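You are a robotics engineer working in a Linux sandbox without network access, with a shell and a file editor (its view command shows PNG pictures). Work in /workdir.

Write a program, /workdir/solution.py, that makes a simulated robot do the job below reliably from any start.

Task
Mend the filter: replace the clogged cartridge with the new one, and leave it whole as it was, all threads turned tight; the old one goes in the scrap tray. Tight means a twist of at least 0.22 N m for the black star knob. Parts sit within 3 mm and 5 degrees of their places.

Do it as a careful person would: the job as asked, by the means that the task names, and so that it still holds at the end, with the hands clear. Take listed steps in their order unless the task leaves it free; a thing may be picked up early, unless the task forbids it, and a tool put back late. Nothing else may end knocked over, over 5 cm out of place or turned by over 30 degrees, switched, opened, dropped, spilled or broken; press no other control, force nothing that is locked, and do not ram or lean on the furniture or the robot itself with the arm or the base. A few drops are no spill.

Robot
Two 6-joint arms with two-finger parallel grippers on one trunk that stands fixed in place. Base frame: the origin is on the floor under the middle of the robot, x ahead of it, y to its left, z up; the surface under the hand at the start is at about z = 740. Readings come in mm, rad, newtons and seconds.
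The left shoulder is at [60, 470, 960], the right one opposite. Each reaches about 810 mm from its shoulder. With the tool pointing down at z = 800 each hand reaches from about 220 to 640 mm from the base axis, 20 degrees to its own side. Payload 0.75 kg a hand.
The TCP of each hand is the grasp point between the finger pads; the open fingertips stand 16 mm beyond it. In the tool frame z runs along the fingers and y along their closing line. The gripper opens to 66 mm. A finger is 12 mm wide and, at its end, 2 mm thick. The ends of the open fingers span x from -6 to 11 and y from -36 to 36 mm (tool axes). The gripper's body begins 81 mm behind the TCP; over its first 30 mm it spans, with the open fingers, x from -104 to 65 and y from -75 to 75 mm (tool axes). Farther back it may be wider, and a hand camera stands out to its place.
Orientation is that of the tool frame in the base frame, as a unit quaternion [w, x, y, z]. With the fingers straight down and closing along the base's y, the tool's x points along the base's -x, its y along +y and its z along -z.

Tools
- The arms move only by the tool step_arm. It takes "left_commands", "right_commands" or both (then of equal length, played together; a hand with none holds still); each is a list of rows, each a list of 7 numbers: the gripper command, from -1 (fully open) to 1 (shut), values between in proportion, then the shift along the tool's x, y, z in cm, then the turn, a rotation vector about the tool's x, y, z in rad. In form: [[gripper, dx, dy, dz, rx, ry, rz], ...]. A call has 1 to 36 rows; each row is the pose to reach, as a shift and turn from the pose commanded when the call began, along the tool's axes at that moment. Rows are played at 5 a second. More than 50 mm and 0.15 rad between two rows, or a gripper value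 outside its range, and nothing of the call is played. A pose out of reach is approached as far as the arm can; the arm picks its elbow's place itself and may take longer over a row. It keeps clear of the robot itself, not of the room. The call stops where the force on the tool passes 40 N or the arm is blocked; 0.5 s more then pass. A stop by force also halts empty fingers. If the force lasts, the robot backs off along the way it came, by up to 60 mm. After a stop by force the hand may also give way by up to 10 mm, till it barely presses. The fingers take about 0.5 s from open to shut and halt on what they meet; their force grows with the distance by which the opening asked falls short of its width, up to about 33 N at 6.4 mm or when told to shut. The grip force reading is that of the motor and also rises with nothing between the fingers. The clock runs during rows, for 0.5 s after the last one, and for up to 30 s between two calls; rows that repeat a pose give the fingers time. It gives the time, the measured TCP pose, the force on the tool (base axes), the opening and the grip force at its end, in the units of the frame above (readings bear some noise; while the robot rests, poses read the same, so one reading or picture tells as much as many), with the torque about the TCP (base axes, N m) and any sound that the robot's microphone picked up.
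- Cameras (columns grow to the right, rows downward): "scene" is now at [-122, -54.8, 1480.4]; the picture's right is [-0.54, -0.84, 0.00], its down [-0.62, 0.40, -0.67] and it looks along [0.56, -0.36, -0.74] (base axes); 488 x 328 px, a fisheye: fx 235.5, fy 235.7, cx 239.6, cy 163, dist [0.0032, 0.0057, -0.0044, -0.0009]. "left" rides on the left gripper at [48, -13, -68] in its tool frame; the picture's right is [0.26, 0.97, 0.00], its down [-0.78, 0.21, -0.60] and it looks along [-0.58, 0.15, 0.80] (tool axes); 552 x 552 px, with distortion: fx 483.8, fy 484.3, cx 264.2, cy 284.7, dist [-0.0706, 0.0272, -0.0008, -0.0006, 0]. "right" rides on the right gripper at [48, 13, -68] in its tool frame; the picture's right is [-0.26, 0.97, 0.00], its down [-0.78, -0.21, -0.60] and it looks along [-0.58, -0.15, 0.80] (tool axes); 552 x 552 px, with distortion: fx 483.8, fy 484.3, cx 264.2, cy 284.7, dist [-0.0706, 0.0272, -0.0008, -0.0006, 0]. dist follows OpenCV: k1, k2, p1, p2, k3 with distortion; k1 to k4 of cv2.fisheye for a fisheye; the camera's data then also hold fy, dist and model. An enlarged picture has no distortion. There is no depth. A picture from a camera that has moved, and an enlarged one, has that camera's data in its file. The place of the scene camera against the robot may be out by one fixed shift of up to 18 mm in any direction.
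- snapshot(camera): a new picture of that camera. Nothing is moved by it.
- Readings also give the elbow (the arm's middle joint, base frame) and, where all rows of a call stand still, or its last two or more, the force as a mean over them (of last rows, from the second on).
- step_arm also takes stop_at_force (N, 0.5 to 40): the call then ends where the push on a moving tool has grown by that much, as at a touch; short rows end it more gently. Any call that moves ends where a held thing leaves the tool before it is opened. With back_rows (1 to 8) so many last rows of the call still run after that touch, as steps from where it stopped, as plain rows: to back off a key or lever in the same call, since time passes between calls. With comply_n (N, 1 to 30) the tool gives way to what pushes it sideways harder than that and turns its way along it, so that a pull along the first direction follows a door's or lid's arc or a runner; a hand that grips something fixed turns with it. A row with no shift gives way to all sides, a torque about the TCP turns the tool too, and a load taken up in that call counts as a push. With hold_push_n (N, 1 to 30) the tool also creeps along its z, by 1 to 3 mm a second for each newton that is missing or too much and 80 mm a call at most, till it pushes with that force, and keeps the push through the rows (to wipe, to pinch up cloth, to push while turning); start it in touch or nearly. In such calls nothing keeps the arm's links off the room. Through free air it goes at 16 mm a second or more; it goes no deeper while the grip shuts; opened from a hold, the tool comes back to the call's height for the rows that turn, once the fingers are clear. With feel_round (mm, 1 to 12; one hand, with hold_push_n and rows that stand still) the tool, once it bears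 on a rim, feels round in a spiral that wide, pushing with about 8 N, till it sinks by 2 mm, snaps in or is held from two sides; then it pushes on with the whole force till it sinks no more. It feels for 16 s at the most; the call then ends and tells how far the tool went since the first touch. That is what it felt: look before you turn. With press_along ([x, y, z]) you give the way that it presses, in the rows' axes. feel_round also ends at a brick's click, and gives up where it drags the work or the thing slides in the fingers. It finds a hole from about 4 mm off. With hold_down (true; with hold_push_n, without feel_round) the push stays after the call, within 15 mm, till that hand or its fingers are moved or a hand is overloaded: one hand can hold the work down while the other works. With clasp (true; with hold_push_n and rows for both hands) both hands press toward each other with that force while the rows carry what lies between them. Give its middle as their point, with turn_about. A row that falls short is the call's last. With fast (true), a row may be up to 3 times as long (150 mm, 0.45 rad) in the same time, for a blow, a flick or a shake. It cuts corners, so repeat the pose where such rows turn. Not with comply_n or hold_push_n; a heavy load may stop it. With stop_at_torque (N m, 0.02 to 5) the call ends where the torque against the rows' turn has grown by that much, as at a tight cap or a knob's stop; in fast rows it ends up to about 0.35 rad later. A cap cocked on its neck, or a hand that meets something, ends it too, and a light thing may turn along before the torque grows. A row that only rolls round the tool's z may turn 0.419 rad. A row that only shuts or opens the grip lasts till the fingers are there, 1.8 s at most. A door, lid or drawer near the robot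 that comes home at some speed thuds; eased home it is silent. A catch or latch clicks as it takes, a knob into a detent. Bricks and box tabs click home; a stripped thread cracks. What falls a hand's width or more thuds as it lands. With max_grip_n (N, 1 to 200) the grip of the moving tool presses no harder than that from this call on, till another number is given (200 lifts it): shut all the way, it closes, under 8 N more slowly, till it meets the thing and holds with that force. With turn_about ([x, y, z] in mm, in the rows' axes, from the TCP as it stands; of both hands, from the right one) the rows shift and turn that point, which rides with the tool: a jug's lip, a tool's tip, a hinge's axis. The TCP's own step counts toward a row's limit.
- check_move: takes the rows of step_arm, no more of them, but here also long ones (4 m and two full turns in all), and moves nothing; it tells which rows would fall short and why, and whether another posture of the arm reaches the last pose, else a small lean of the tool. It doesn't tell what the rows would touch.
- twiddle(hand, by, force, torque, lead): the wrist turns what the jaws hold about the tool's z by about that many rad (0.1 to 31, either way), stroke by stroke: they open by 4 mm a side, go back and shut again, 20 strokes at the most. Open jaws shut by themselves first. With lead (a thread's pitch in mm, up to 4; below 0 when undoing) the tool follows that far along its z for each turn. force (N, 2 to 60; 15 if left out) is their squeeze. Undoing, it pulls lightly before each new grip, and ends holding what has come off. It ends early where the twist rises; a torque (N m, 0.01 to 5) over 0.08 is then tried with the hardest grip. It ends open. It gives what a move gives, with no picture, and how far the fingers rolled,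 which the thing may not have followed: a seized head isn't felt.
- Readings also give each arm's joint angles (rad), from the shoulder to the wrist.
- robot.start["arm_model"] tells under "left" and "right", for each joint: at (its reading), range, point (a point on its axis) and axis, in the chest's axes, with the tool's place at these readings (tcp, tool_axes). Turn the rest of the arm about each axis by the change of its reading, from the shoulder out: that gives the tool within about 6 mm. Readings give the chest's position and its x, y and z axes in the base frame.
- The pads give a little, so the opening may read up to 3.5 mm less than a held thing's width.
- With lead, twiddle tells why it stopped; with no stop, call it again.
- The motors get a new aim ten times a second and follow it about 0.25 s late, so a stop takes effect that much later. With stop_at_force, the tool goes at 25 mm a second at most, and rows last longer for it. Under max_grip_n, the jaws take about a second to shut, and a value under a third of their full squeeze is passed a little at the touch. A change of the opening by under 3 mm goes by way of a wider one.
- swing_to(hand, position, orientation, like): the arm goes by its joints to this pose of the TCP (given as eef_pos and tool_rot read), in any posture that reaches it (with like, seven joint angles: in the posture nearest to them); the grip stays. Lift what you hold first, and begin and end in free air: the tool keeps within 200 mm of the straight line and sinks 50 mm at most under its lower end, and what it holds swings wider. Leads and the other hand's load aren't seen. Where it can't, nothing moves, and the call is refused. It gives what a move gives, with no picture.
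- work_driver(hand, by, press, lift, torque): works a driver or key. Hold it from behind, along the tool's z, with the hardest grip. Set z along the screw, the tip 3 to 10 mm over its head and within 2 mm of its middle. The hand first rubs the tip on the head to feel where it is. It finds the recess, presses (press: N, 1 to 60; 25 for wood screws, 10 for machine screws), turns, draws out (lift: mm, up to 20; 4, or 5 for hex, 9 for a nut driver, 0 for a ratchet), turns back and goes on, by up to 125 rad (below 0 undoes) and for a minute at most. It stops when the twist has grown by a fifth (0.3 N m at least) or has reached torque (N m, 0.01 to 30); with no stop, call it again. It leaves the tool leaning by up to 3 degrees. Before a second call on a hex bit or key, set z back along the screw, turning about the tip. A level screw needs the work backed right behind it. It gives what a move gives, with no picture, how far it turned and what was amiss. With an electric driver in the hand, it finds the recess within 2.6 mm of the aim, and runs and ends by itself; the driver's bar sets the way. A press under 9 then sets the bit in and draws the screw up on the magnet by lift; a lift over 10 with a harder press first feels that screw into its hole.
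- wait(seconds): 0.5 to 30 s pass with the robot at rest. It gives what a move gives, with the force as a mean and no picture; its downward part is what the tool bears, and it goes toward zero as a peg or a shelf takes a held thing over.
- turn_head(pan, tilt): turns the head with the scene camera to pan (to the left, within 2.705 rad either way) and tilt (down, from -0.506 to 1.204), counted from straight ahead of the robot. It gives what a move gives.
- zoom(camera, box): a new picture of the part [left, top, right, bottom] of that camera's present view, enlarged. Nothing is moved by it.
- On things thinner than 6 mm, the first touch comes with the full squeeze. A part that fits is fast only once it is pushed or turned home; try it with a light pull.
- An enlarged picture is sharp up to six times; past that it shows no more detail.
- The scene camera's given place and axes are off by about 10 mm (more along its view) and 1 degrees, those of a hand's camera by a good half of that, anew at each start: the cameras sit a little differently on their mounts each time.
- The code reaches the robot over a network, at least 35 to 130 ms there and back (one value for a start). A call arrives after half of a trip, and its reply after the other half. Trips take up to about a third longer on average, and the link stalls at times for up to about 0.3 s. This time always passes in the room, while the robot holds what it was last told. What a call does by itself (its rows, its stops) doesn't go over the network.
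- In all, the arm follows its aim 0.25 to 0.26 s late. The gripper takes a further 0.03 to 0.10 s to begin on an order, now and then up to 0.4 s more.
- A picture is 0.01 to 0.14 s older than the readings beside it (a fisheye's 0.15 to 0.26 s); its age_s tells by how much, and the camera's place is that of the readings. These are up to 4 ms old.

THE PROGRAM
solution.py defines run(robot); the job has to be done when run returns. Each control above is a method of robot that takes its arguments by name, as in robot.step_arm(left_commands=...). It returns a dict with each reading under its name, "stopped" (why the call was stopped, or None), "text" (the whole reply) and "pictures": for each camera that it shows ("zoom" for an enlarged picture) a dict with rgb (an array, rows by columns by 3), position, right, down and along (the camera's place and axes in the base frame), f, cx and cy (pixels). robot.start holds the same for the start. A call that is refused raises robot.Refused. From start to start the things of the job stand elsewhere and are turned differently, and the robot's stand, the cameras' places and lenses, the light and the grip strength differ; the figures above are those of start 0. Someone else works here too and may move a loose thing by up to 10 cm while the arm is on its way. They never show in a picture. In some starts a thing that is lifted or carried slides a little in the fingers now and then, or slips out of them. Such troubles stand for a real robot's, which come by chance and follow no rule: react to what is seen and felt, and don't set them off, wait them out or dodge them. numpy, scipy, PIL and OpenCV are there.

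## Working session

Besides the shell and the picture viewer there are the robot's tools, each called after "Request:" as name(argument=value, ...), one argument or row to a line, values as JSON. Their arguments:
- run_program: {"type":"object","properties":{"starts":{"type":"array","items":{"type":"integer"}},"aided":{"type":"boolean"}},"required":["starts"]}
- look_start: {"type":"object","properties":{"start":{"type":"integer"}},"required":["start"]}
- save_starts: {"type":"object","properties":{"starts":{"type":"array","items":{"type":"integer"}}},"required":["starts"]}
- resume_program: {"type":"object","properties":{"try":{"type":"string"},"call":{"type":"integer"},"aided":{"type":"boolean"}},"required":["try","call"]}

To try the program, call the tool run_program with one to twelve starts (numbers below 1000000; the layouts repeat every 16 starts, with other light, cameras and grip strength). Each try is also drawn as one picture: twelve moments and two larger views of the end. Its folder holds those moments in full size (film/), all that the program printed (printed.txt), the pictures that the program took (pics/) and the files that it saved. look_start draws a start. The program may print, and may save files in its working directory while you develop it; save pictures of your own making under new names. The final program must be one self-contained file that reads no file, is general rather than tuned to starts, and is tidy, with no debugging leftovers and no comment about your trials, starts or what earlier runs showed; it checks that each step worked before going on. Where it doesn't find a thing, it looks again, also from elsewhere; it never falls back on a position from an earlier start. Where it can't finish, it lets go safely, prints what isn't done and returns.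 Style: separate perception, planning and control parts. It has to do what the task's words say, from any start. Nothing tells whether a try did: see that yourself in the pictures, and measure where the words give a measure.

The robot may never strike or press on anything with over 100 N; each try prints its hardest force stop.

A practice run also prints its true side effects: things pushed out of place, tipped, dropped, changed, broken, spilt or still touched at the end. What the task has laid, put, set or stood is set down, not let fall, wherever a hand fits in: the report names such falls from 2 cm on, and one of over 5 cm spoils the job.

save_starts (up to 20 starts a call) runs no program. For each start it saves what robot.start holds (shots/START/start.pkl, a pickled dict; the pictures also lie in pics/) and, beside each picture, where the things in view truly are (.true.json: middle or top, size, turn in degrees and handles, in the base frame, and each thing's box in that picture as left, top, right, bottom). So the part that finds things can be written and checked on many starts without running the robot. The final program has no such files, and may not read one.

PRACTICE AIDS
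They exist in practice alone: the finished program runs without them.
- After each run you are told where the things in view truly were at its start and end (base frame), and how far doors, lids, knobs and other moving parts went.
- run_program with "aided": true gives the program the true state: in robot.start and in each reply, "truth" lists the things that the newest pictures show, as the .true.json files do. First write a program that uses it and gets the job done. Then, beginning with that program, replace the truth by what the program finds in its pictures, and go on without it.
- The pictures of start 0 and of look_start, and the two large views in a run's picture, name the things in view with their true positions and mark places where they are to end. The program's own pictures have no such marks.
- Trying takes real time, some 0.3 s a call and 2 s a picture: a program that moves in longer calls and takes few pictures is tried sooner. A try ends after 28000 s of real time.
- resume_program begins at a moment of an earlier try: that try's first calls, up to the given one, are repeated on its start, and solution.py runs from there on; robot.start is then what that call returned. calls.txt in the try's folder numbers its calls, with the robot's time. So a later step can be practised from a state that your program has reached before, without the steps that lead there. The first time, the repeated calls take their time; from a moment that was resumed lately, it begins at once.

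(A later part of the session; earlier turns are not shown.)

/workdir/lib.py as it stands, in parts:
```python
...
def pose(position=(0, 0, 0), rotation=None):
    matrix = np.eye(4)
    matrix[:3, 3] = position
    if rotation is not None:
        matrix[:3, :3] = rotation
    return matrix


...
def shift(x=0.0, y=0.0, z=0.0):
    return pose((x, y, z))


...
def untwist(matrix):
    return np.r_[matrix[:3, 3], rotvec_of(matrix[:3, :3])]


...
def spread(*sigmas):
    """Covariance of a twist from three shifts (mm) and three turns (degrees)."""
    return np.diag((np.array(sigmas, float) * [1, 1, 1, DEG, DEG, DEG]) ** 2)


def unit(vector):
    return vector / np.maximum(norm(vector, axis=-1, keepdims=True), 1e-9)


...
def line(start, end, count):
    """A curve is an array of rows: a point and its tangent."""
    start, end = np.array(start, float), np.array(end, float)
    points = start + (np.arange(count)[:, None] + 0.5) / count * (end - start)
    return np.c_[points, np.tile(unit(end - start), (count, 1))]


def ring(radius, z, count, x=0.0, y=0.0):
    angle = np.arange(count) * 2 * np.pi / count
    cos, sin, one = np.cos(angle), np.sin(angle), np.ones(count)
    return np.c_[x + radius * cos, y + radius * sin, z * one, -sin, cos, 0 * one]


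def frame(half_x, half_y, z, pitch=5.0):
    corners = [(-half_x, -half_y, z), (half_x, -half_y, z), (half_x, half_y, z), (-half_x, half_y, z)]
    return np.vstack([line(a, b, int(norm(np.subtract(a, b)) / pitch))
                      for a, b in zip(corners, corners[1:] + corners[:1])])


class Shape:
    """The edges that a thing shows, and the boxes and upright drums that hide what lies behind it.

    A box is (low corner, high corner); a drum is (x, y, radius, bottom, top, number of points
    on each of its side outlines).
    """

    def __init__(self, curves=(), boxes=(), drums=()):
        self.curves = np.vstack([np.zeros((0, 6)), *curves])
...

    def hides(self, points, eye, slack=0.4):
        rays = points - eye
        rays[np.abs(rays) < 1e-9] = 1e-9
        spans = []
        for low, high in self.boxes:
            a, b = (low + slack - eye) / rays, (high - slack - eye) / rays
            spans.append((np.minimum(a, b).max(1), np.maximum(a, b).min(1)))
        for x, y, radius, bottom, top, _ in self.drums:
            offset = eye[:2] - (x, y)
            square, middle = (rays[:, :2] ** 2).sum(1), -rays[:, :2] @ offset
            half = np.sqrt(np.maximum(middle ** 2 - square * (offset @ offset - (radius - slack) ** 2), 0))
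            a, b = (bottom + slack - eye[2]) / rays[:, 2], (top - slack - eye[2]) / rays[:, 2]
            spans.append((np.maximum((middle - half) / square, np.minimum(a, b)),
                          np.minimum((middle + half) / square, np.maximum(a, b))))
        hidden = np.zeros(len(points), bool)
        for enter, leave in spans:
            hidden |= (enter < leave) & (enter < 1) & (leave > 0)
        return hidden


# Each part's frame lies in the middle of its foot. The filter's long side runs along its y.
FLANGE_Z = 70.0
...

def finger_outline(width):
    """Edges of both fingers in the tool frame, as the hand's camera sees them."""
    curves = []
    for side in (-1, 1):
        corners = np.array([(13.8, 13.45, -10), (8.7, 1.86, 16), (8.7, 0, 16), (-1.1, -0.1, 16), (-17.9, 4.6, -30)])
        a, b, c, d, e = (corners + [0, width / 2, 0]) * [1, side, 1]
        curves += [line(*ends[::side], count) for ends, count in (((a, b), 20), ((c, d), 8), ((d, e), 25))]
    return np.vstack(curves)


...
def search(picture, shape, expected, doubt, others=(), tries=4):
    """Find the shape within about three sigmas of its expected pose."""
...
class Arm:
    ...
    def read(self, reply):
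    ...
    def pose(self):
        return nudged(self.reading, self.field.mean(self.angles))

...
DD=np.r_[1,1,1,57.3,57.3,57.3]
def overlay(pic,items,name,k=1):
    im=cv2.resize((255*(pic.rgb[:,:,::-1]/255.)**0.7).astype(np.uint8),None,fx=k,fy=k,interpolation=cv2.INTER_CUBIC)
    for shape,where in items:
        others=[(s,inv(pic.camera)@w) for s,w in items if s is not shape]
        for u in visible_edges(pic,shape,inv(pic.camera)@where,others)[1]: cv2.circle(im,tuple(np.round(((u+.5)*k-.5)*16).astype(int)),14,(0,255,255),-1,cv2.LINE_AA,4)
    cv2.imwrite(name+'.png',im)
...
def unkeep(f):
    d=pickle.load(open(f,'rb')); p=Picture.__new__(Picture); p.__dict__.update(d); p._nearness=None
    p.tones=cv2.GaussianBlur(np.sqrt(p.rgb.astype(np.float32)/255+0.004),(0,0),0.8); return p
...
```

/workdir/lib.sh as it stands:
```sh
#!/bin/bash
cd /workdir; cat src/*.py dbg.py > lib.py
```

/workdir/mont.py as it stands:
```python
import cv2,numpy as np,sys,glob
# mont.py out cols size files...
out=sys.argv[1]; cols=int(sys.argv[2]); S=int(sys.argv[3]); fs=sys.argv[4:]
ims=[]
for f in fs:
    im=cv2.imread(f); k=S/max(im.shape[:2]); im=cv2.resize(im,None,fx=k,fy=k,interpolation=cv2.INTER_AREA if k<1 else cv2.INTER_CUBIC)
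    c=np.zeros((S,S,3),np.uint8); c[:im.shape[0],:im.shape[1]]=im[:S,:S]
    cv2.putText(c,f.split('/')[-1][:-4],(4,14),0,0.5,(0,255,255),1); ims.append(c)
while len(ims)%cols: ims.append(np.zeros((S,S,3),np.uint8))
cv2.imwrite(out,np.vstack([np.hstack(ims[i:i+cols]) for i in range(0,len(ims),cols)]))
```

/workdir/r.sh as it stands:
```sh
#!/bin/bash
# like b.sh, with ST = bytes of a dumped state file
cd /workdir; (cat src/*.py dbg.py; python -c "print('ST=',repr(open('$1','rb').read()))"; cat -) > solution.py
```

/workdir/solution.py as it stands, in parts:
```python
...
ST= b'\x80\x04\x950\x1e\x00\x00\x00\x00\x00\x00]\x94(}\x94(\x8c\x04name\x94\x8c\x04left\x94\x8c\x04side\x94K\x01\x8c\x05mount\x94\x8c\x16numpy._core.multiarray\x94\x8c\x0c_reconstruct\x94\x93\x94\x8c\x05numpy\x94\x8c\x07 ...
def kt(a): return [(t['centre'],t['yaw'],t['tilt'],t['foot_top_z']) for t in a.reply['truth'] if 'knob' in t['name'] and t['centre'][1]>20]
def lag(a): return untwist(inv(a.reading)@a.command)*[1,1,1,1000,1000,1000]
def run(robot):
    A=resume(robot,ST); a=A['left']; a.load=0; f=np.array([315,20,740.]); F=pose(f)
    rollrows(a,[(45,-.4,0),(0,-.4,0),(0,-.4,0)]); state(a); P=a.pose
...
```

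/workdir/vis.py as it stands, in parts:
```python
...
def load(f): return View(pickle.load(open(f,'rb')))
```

View /workdir/tmp/a.png

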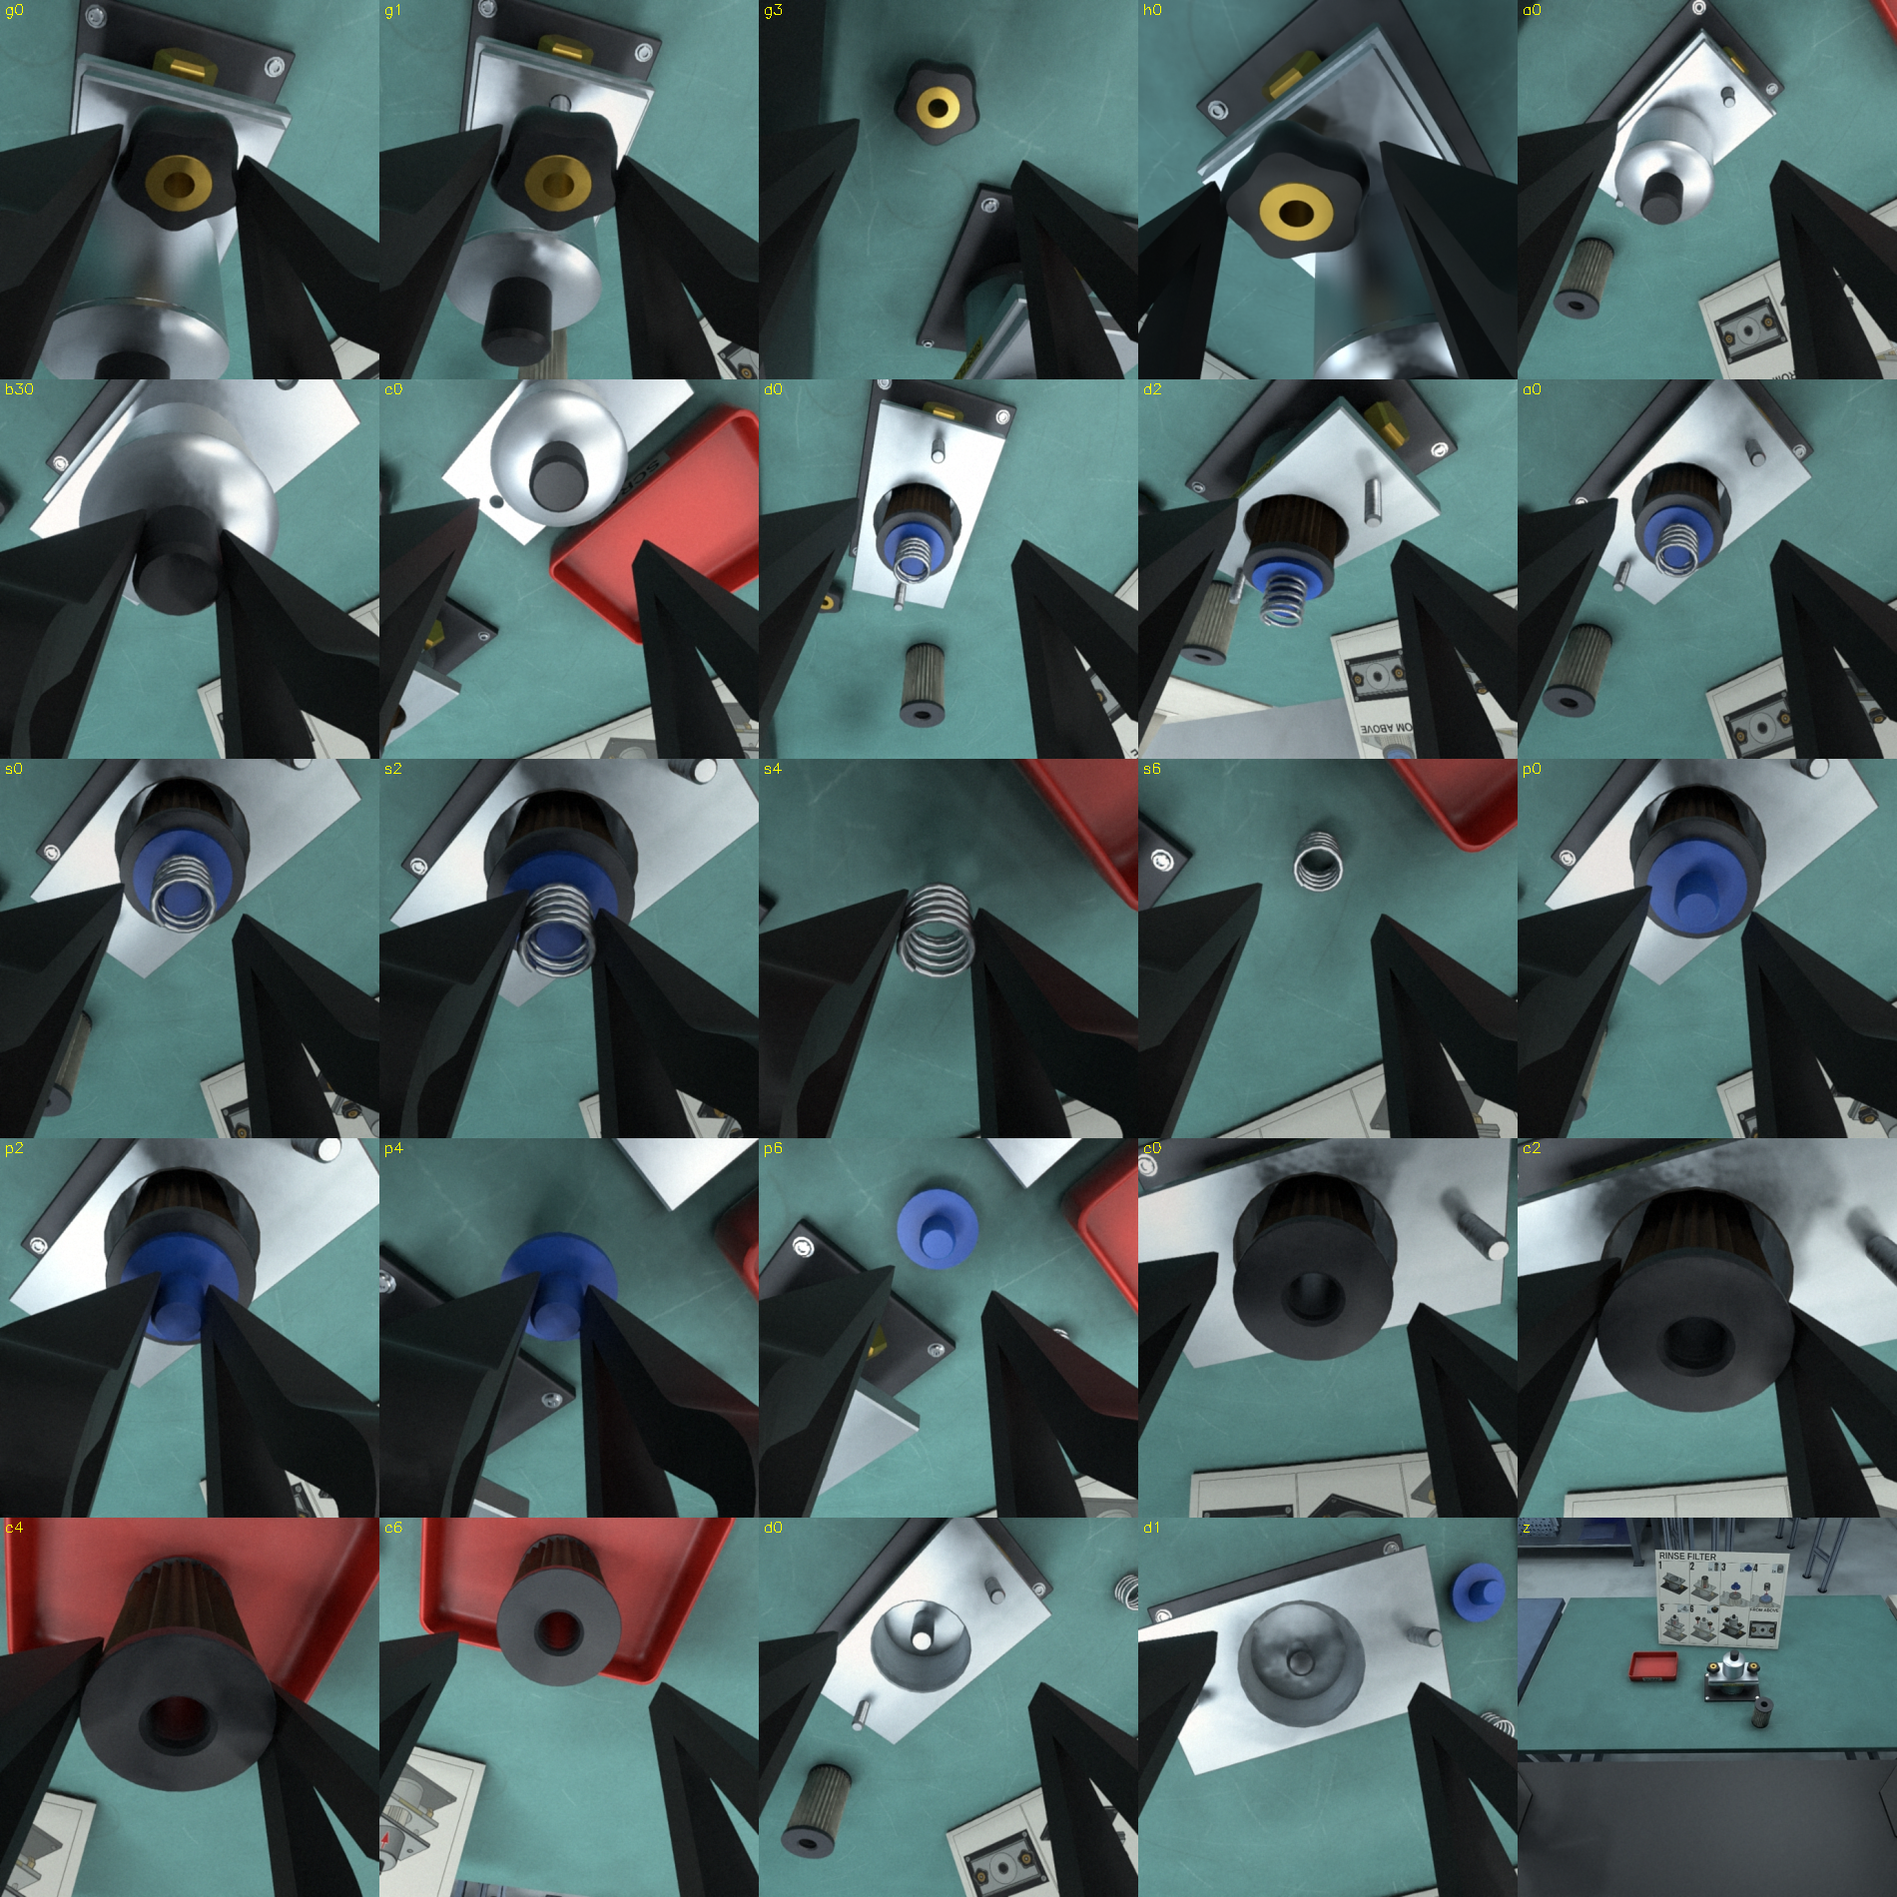

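```bash
cd /workdir && ls runs/002_start0/ runs/002_start0/pics runs/003_start2/pics runs/004_start0/pics | tr '\n' ' '; cat shots/0/pics/000_scene.true.json | tr -d ' \n' | cut -c1-1800
```

```text
runs/002_start0/: calls.txt film film.png leaf.png leaf0.png leaf1.png leaf2.png leaf3.png pics printed.txt scene.png solution.py z0.png  runs/002_start0/pics: 000_left.json 000_left.png 000_right.json 000_right.png 000_scene.json 000_scene.png 004_scene.json 004_scene.png 005_zoom.json 005_zoom.png 007_right.json 007_right.png 008_zoom.json 008_zoom.png 009_zoom.json 009_zoom.png 010_zoom.json 010_zoom.png 011_zoom.json 011_zoom.png  runs/003_start2/pics: 000_left.json 000_left.png 000_right.json 000_right.png 000_scene.json 000_scene.png 005_scene.json 005_scene.png 006_zoom.json 006_zoom.png 008_left.json 008_left.png 010_left.json 010_left.png 013_left.json 013_left.png 015_left.json 015_left.png 017_left.json 017_left.png 020_left.json 020_left.png 022_left.json 022_left.png  runs/004_start0/pics: 000_left.json 000_left.png 000_right.json 000_right.png 000_scene.json 000_scene.png 004_left.json 004_left.png 006_right.json 006_right.png 008_left.json 008_left.png 009_right.json 009_right.png 011_left.json 011_left.png 012_right.json 012_right.png 014_left.json 014_left.png 016_right.json 016_right.png {"time_s":0.0,"things":[{"name":"cartridge","centre":[337.0,-256.0,782.0],"size":[50.0,50.0,85.0],"yaw":-34.0,"tilt":0,"foot_top_z":[740.0,825.0],"box":[206,175,222,199]},{"name":"filterhood","centre":[365.0,-80.0,853.0],"size":[142.0,72.0,86.0],"yaw":-90.0,"tilt":0,"foot_top_z":[810.0,896.0],"box":[143,180,188,217]},{"name":"blackstarknob","centre":[365.0,-22.0,830.0],"size":[38.0,37.0,23.0],"yaw":-90.0,"tilt":0,"foot_top_z":[818.0,841.0],"box":[143,196,155,209]},{"name":"blackstarknob","centre":[365.0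,-138.0,830.0],"size":[38.0,37.0,23.0],"yaw":-90.0,"tilt":0,"foot_top_z":[818.0,841.0],"box":[174,182,185,194]},{"name":"scrap","top":[445.0,170.0,744.0],"size":[144.0,104.0],"yaw":-90.0},{"name":"scraptray","centre":[445.0,170.0,755.0],"size":[150.0,110.0,30.0],"yaw":-90.0,"tilt":0,"foot_top_z":[740.0,770.0],"box":[83,197,127,244]},{"name":"leaflet","centre":[660.0,-113.0,873.0],"size":[420.0,193.0,265.0],"yaw":-97.0,"tilt":0,"foot_top_z":[740.0,1005.0],"box":[85,86,203,190]}]}
```

View /workdir/runs/002_start0/leaf.png

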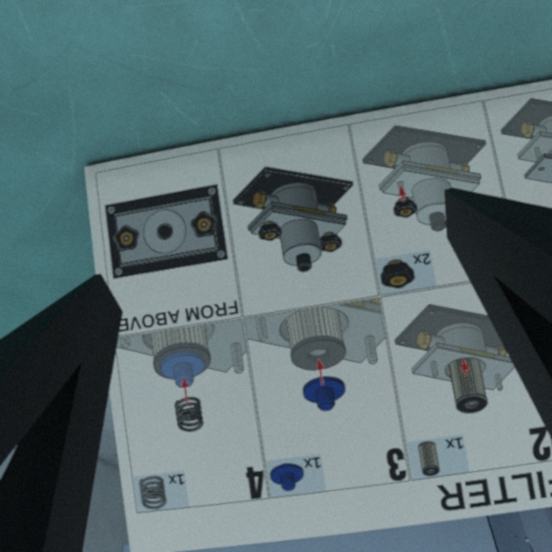

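```bash
cd /workdir && python - <<'E'
import json
for s in range(16):
    T=json.load(open(f'shots/{s}/pics/000_scene.true.json'))['things']
    d={t['name']:t for t in T}
    g=lambda n:(d[n]['centre'][:2],d[n]['yaw']) if n in d else None
    print(s,'F',g('filter hood'),'C',g('cartridge'),'T',g('scrap tray'),'L',g('leaflet'),[n for n in d if n not in('filter hood','cartridge','scrap tray','leaflet','scrap','black star knob')])
E
python mont.py tmp/a.png 4 470 runs/018_start{0,1,3,4,6,8,10,11,12,13,14,15}/z.png
```

```text
0 F ([365.0, -80.0], -90.0) C ([337.0, -256.0], -34.0) T ([445.0, 170.0], -90.0) L ([660.0, -113.0], -97.0) []
1 F ([315.0, 70.0], -90.0) C ([279.0, -174.0], -112.0) T ([395.0, 320.0], -90.0) L ([587.0, 171.0], -87.0) []
2 F ([315.0, 20.0], -90.0) C ([370.0, -196.0], -43.0) T ([395.0, 270.0], -90.0) L ([650.0, 29.0], -96.0) []
3 F ([415.0, 70.0], -90.0) C ([406.0, -196.0], -116.0) T None L None []
4 F ([465.0, -80.0], -90.0) C ([341.0, -156.0], 16.0) T ([545.0, 170.0], -90.0) L None []
5 F ([315.0, 70.0], -90.0) C ([385.0, -191.0], -130.0) T ([395.0, 320.0], -90.0) L ([638.0, -32.0], -103.0) []
6 F ([415.0, -30.0], -90.0) C ([302.0, -198.0], 92.0) T ([495.0, 220.0], -90.0) L ([619.0, -136.0], -81.0) []
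7 F ([415.0, 70.0], -90.0) C ([295.0, -124.0], 76.0) T ([495.0, 320.0], -90.0) L ([718.0, -5.0], -86.0) []
8 F ([415.0, 70.0], -90.0) C ([473.0, -265.0], -90.0) T ([495.0, 320.0], -90.0) L None []
9 F ([365.0, -30.0], -90.0) C ([418.0, -181.0], -9.0) T ([445.0, 220.0], -90.0) L ([723.0, -34.0], -90.0) []
10 F ([365.0, -30.0], -90.0) C ([513.0, -220.0], -23.0) T ([445.0, 220.0], -90.0) L ([648.0, 107.0], -88.0) []
11 F ([315.0, 20.0], -90.0) C ([230.0, -213.0], -139.0) T ([395.0, 270.0], -90.0) L ([616.0, 136.0], -88.0) []
12 F ([365.0, 20.0], -90.0) C ([472.0, -285.0], 54.0) T ([445.0, 270.0], -90.0) L ([692.0, -47.0], -78.0) []
13 F ([465.0, 70.0], -90.0) C ([377.0, -77.0], 141.0) T None L None []
14 F ([315.0, 20.0], -90.0) C ([361.0, -263.0], -127.0) T ([395.0, 270.0], -90.0) L ([595.0, -100.0], -69.0) []
15 F ([315.0, 20.0], -90.0) C ([460.0, 11.0], 63.0) T ([395.0, 270.0], -90.0) L ([659.0, -32.0], -88.0) []
```

View /workdir/tmp/a.png

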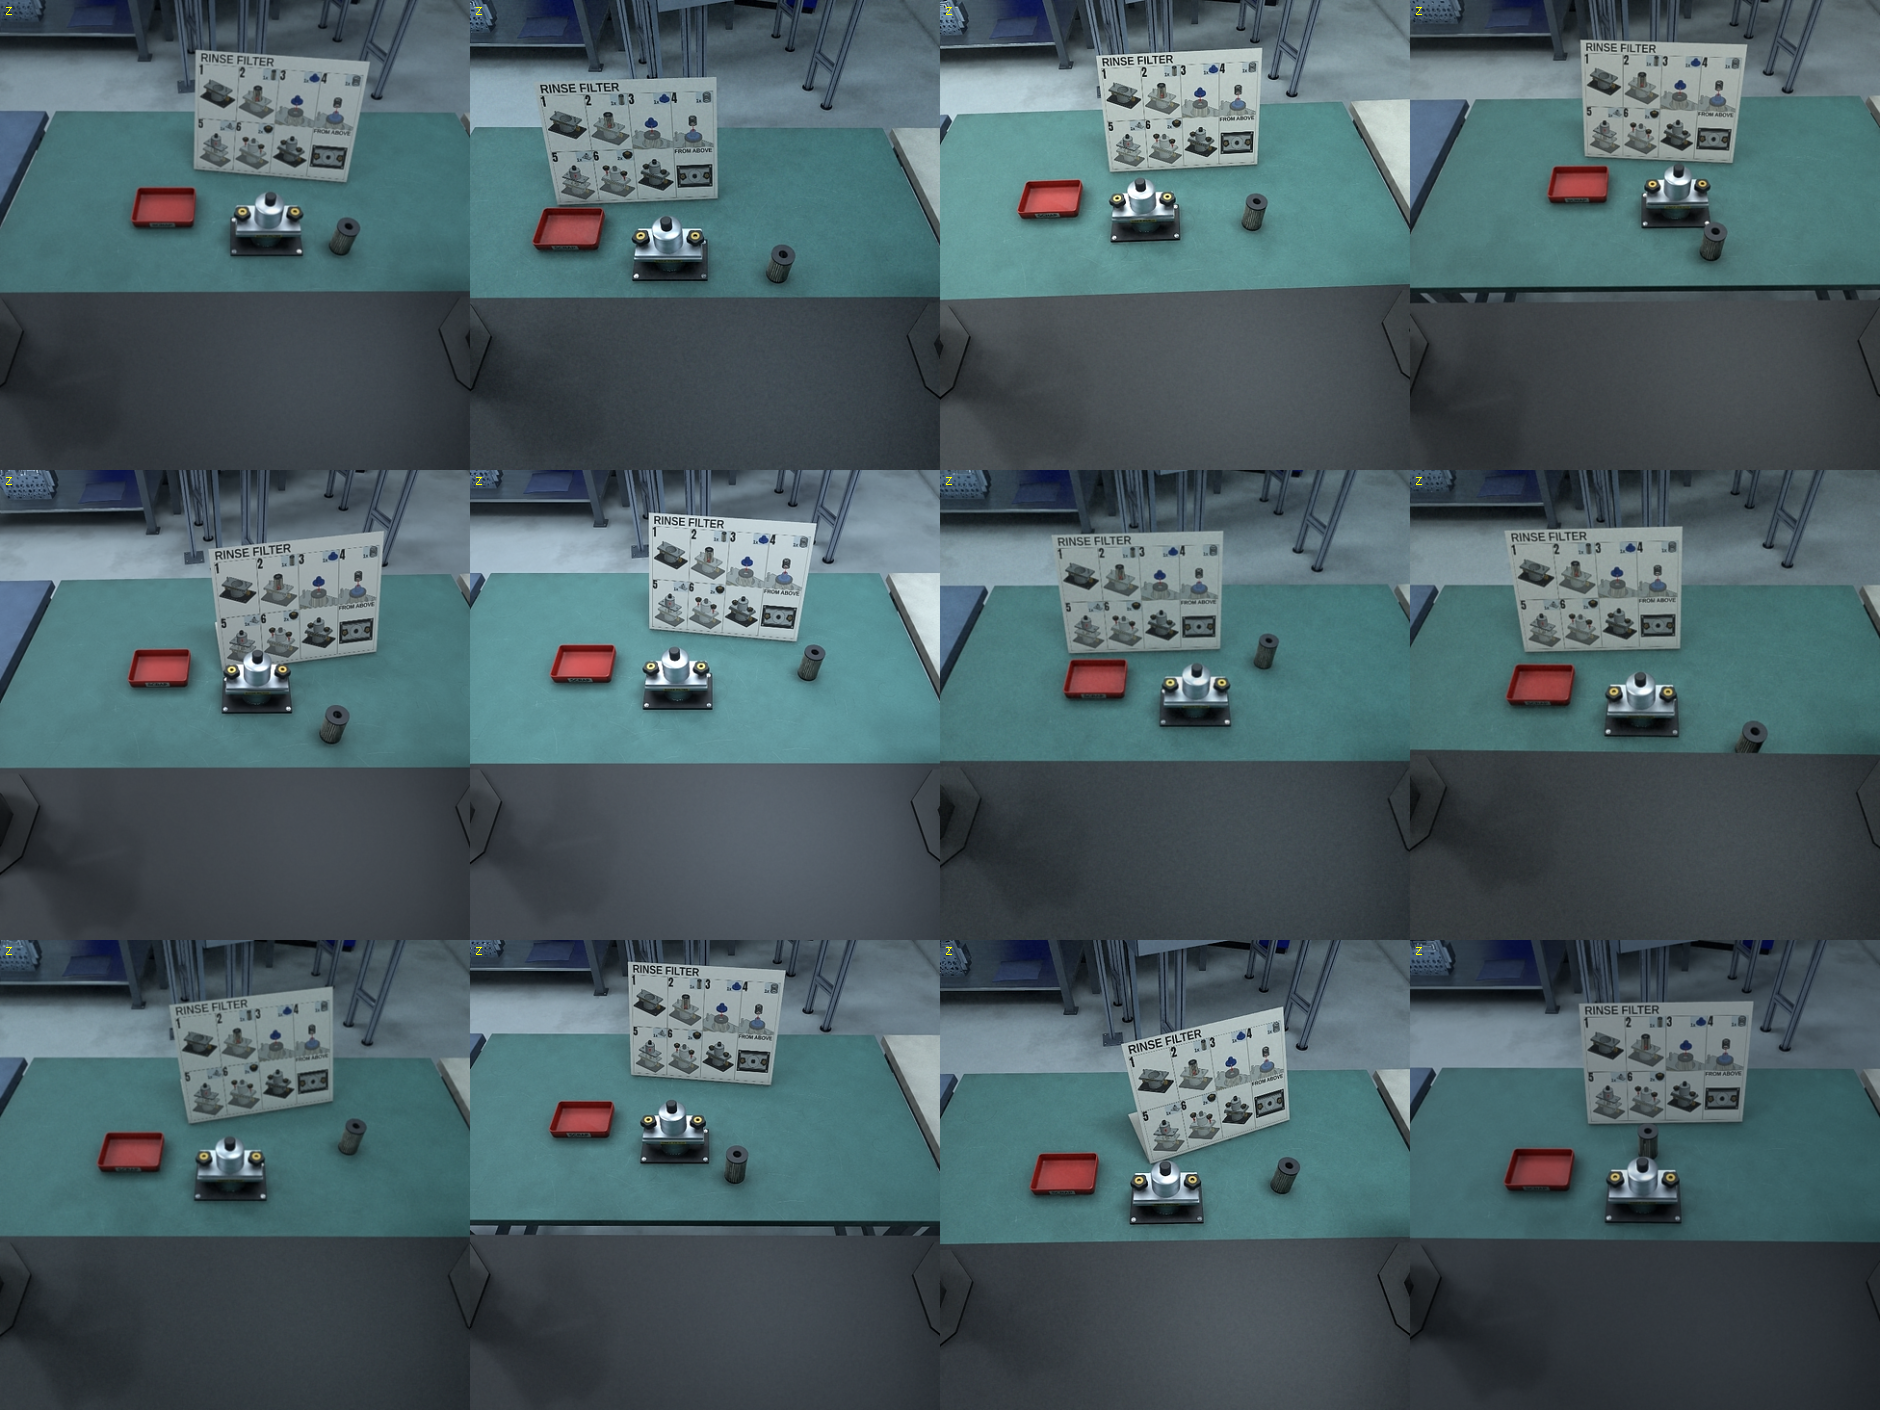

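```bash
cd /workdir
python - <<'E'
import re
s=open('src/b_shapes.py').read()
a=s.index('def frame('); b=s.index('class Shape')
s=s[:a]+'''def frame(half_x, half_y, z, rounding=0.0):
    """The straight sides of a rectangle."""
    corners = np.array([(-half_x, -half_y, z), (half_x, -half_y, z), (half_x, half_y, z), (-half_x, half_y, z)])
    return np.vstack([line(a + rounding * unit(b - a), b - rounding * unit(b - a), int(norm(b - a) / 5))
                      for a, b in zip(corners, np.roll(corners, -1, 0))])


'''+s[b:]
a=s.index('    def hides(')
s=s[:a]+'''    def hulls(self):
        """For each solid, points whose convex hull it is."""
        corners = np.mgrid[:2, :2, :2].reshape(3, -1).T
        return ([low + corners * (high - low) for low, high in self.boxes]
                + [np.r_[ring(radius, bottom, 16, x, y), ring(radius, top, 16, x, y)][:, :3]
                   for x, y, radius, bottom, top, _ in self.drums])

    def distance(self, points):
        """How far each point lies outside the solids."""
        beyond = [np.maximum(low - points, points - high) for low, high in self.boxes]
        beyond += [np.stack([norm(points[..., :2] - (x, y), axis=-1) - radius, bottom - points[..., 2],
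                             points[..., 2] - top], -1) for x, y, radius, bottom, top, _ in self.drums]
        return np.min([norm(np.maximum(b, 0), axis=-1) + np.minimum(b.max(-1), 0) for b in beyond], 0)

'''+s[a:]
a=s.index("# Each part's frame"); b=s.index('def finger_outline')
s=s[:a]+'''# Each thing's frame lies in the middle of its foot, and its long side runs along its y.
STUD_Y = 58.0
HOUSING = Shape(
    [frame(54.6, 84.9, 7.2), frame(54.6, 84.9, 0.0), frame(39.2, 73.0, 69.8), frame(39.2, 73.0, 59.8),
     *(ring(5.3, 8.1, 8, x, y) for x in (-46.1, 46.1) for y in (-76.2, 76.2)),
     ring(31.2, 70.0, 30), *(ring(3.0, 96.0, 8, 0, y) for y in (-STUD_Y, STUD_Y))],
    [((-54.6, -84.9, 0), (54.6, 84.9, 7.2)), ((-39.2, -73, 59.8), (39.2, 73, 69.8)), ((-14, -78, 26), (14, 78, 54))],
    [(0, 0, 37.1, 8, 59, 6), *((0, y, 3.8, 71, 95, 4) for y in (-STUD_Y, STUD_Y))])
HOOD = Shape(
    [frame(35.3, 70.3, 8.0), ring(31.5, 8.0, 30), ring(10.0, 86.0, 20),
     *(ring(4.5, 8.0, 10, 0, y) for y in (-STUD_Y, STUD_Y))],
    [((-35.3, -70.3, 0), (35.3, 70.3, 8))],
    [(0, 0, 31.5, 9, 57, 10), (0, 0, 22.0, 56, 64, 0), (0, 0, 11.8, 66, 85, 5)])
KNOB = Shape([ring(9.2, 23.2, 24), ring(4.1, 23.2, 12)], (), [(0, 0, 20.0, 9, 23, 0), (0, 0, 9.0, 0, 9, 0)])
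SPRING = Shape([ring(11.5, 21.0, 24), ring(9.0, 21.0, 24), ring(11.5, 1.0, 24)], (), [(0, 0, 11.3, 0, 20.8, 6)])
PLATE = Shape([ring(19.0, 12.0, 36), ring(19.0, 8.0, 36), ring(6.4, 28.0, 14)], (),
              [(0, 0, 19.0, 8, 12, 0), (0, 0, 7.5, 12, 27, 4), (0, 0, 7.5, 0, 8, 0)])
CARTRIDGE = Shape([ring(25.0, 85.0, 48), ring(10.0, 85.0, 20), ring(25.0, 0.0, 40)], (), [(0, 0, 24.6, 0, 85, 14)])
TRAY = Shape([frame(55.0, 75.0, 30.0, 15), frame(52.0, 72.0, 30.0, 15)], [((-55, -75, 0), (55, 75, 29.9))])
# The leaflet's frame lies in the middle of its front foot; it leans back along x.
LEAFLET = Shape((), [((0.36 * z, -225, 0), (193 - 0.36 * z, 225, z + 27)) for z in range(0, 265, 27)])
ROBOT_PLATE = Shape((), [((-100, -600, 800), (195, 600, 828))])


'''+s[b:]
open('src/b_shapes.py','w').write(s)
E
./lib.sh; cat > t2.py <<'E'
from lib import *
import sys
F=pose([315,20,740])
S={'k':KNOB,'h':HOOD,'s':SPRING,'p':PLATE,'c':CARTRIDGE,'t':TRAY}
def at(z,y=0): return F@shift(0,y,z)
C,P,SP,H=(CARTRIDGE,at(16)),(PLATE,at(93)),(SPRING,at(105)),(HOOD,at(70))
cases=[('014_start2/a0',[H]),('014_start2/d0',[C,P,SP]),('014_start2/d2',[C,P,SP]),('015_start2/a0',[C,P,SP]),('015_start2/s0',[C,P,SP]),('015_start2/s1',[C,P,SP]),('016_start2/p0',[C,P]),('016_start2/p1',[C,P]),('016_start2/c0',[C]),('016_start2/c1',[C]),('016_start2/d0',[]),('016_start2/d1',[])]
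for i,(n,items) in enumerate(cases):
    p=unkeep('runs/'+n+'.pkl'); V=inv(p.camera)
    f=search(p,HOUSING,V@F,spread(2,2,2,.7,.7,.7),[(s,V@w) for s,w in items]); print(n,'housing %.2f %d'%(f.share,f.count),untwist(inv(V@F)@f.placed)*DD)
    p.camera=F@inv(f.placed); V=inv(p.camera); out=[(HOUSING,F)]
    for s,w in items:
        f=search(p,s,V@w,spread(1.5,1.5,1.5,1,1,1),[(a,V@b) for a,b in items+[(HOUSING,F)] if a is not s]); print('      ',[k for k in S if S[k] is s][0],'%.2f %d'%(f.share,f.count),untwist(inv(V@w)@f.placed)*DD); out.append((s,p.camera@f.placed))
    overlay(p,out,'tmp/o%02d'%i)
E
python t2.py; python mont.py tmp/a.png 4 480 tmp/o??.png
```

```text
014_start2/a0 housing 0.83 196 [-0.11  0.23  0.42  0.33 -0.01  0.02]
       h 0.90 116 [ 0.47  0.06 -0.65 -0.48 -0.29  0.12]
014_start2/d0 housing 0.93 245 [-0.01  0.1   0.1  -0.01  0.01  0.03]
       c 0.96 49 [ 0.03 -0.73 -1.93  0.29  0.02  0.  ]
       p 1.00 27 [-0.09  0.05  0.28 -0.3  -0.1   0.  ]
       s 0.73 60 [-0.11 -0.41 -0.8   0.25  0.27  0.  ]
014_start2/d2 housing 0.68 222 [ 0.04 -0.02  0.11 -0.18 -0.12 -0.08]
       c 0.82 44 [ 0.22 -0.6  -0.85 -0.01  0.17  0.  ]
       p 1.00 28 [-0.07  0.29  0.23 -0.04 -0.19 -0.  ]
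       s 0.70 60 [ 0.88 -1.35 -0.6   1.06  1.15  0.  ]
015_start2/a0 housing 0.83 220 [-0.04  1.26 -0.23  0.22  0.07  0.08]
       c 0.84 49 [ 0.47 -0.29 -1.7   0.26  0.01  0.  ]
       p 1.00 27 [-0.18  0.13  0.23 -0.24 -0.26 -0.  ]
       s 0.65 60 [-0.02  0.18 -0.31  0.37 -0.17 -0.  ]
015_start2/s0 housing 0.83 112 [ 0.53  1.03 -0.35  0.12  0.02  0.02]
       c 0.85 47 [ 0.38 -0.28 -1.56  0.15  0.04  0.  ]
       p 1.00 26 [-0.25  0.17  0.25 -0.06 -0.06 -0.  ]
       s 0.67 58 [ 0.12 -0.15 -2.18 -0.03  0.01  0.  ]
015_start2/s1 housing 0.79 104 [-0.25  1.63 -1.38  0.15  0.17 -0.  ]
       c 0.65 34 [ 0.68  0.03 -0.73  0.05 -0.45  0.  ]
       p 0.89 19 [-0.28  0.2   0.3   0.01  0.04 -0.  ]
       s 0.71 58 [ 0.69 -0.58 -2.43  0.55 -0.11 -0.  ]
016_start2/p0 housing 0.83 116 [ 0.31  0.61 -0.57  0.09  0.05  0.07]
       c 0.90 49 [ 0.09  0.22 -1.55  0.44  0.21  0.  ]
       p 0.82 55 [-0.21 -0.22  0.3  -0.29 -0.38 -0.  ]
016_start2/p1 housing 0.80 108 [ 0.18  0.75 -0.54 -0.01  0.07 -0.02]
       c 0.73 44 [ 0.66 -0.29 -0.87 -0.11 -0.49  0.  ]
       p 0.72 46 [-0.22 -0.34  0.3  -0.15 -0.27  0.  ]
016_start2/c0 housing 0.67 91 [ 0.05 -1.16  0.66 -0.66 -0.47 -0.53]
       c 0.78 78 [-0.2   0.16 -1.44  0.41  0.93 -0.  ]
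016_start2/c1 housing 0.80 56 [ 0.41  0.61 -0.04  0.02 -0.27 -0.05]
       c 0.74 73 [-0.53 -0.95 -0.56  0.1   0.64 -0.  ]
016_start2/d0 housing 0.78 239 [-0.07  0.03  0.32  0.09  0.06  0.02]
016_start2/d1 housing 0.80 161 [ 0.    0.1   0.05  0.01 -0.02  0.03]
```

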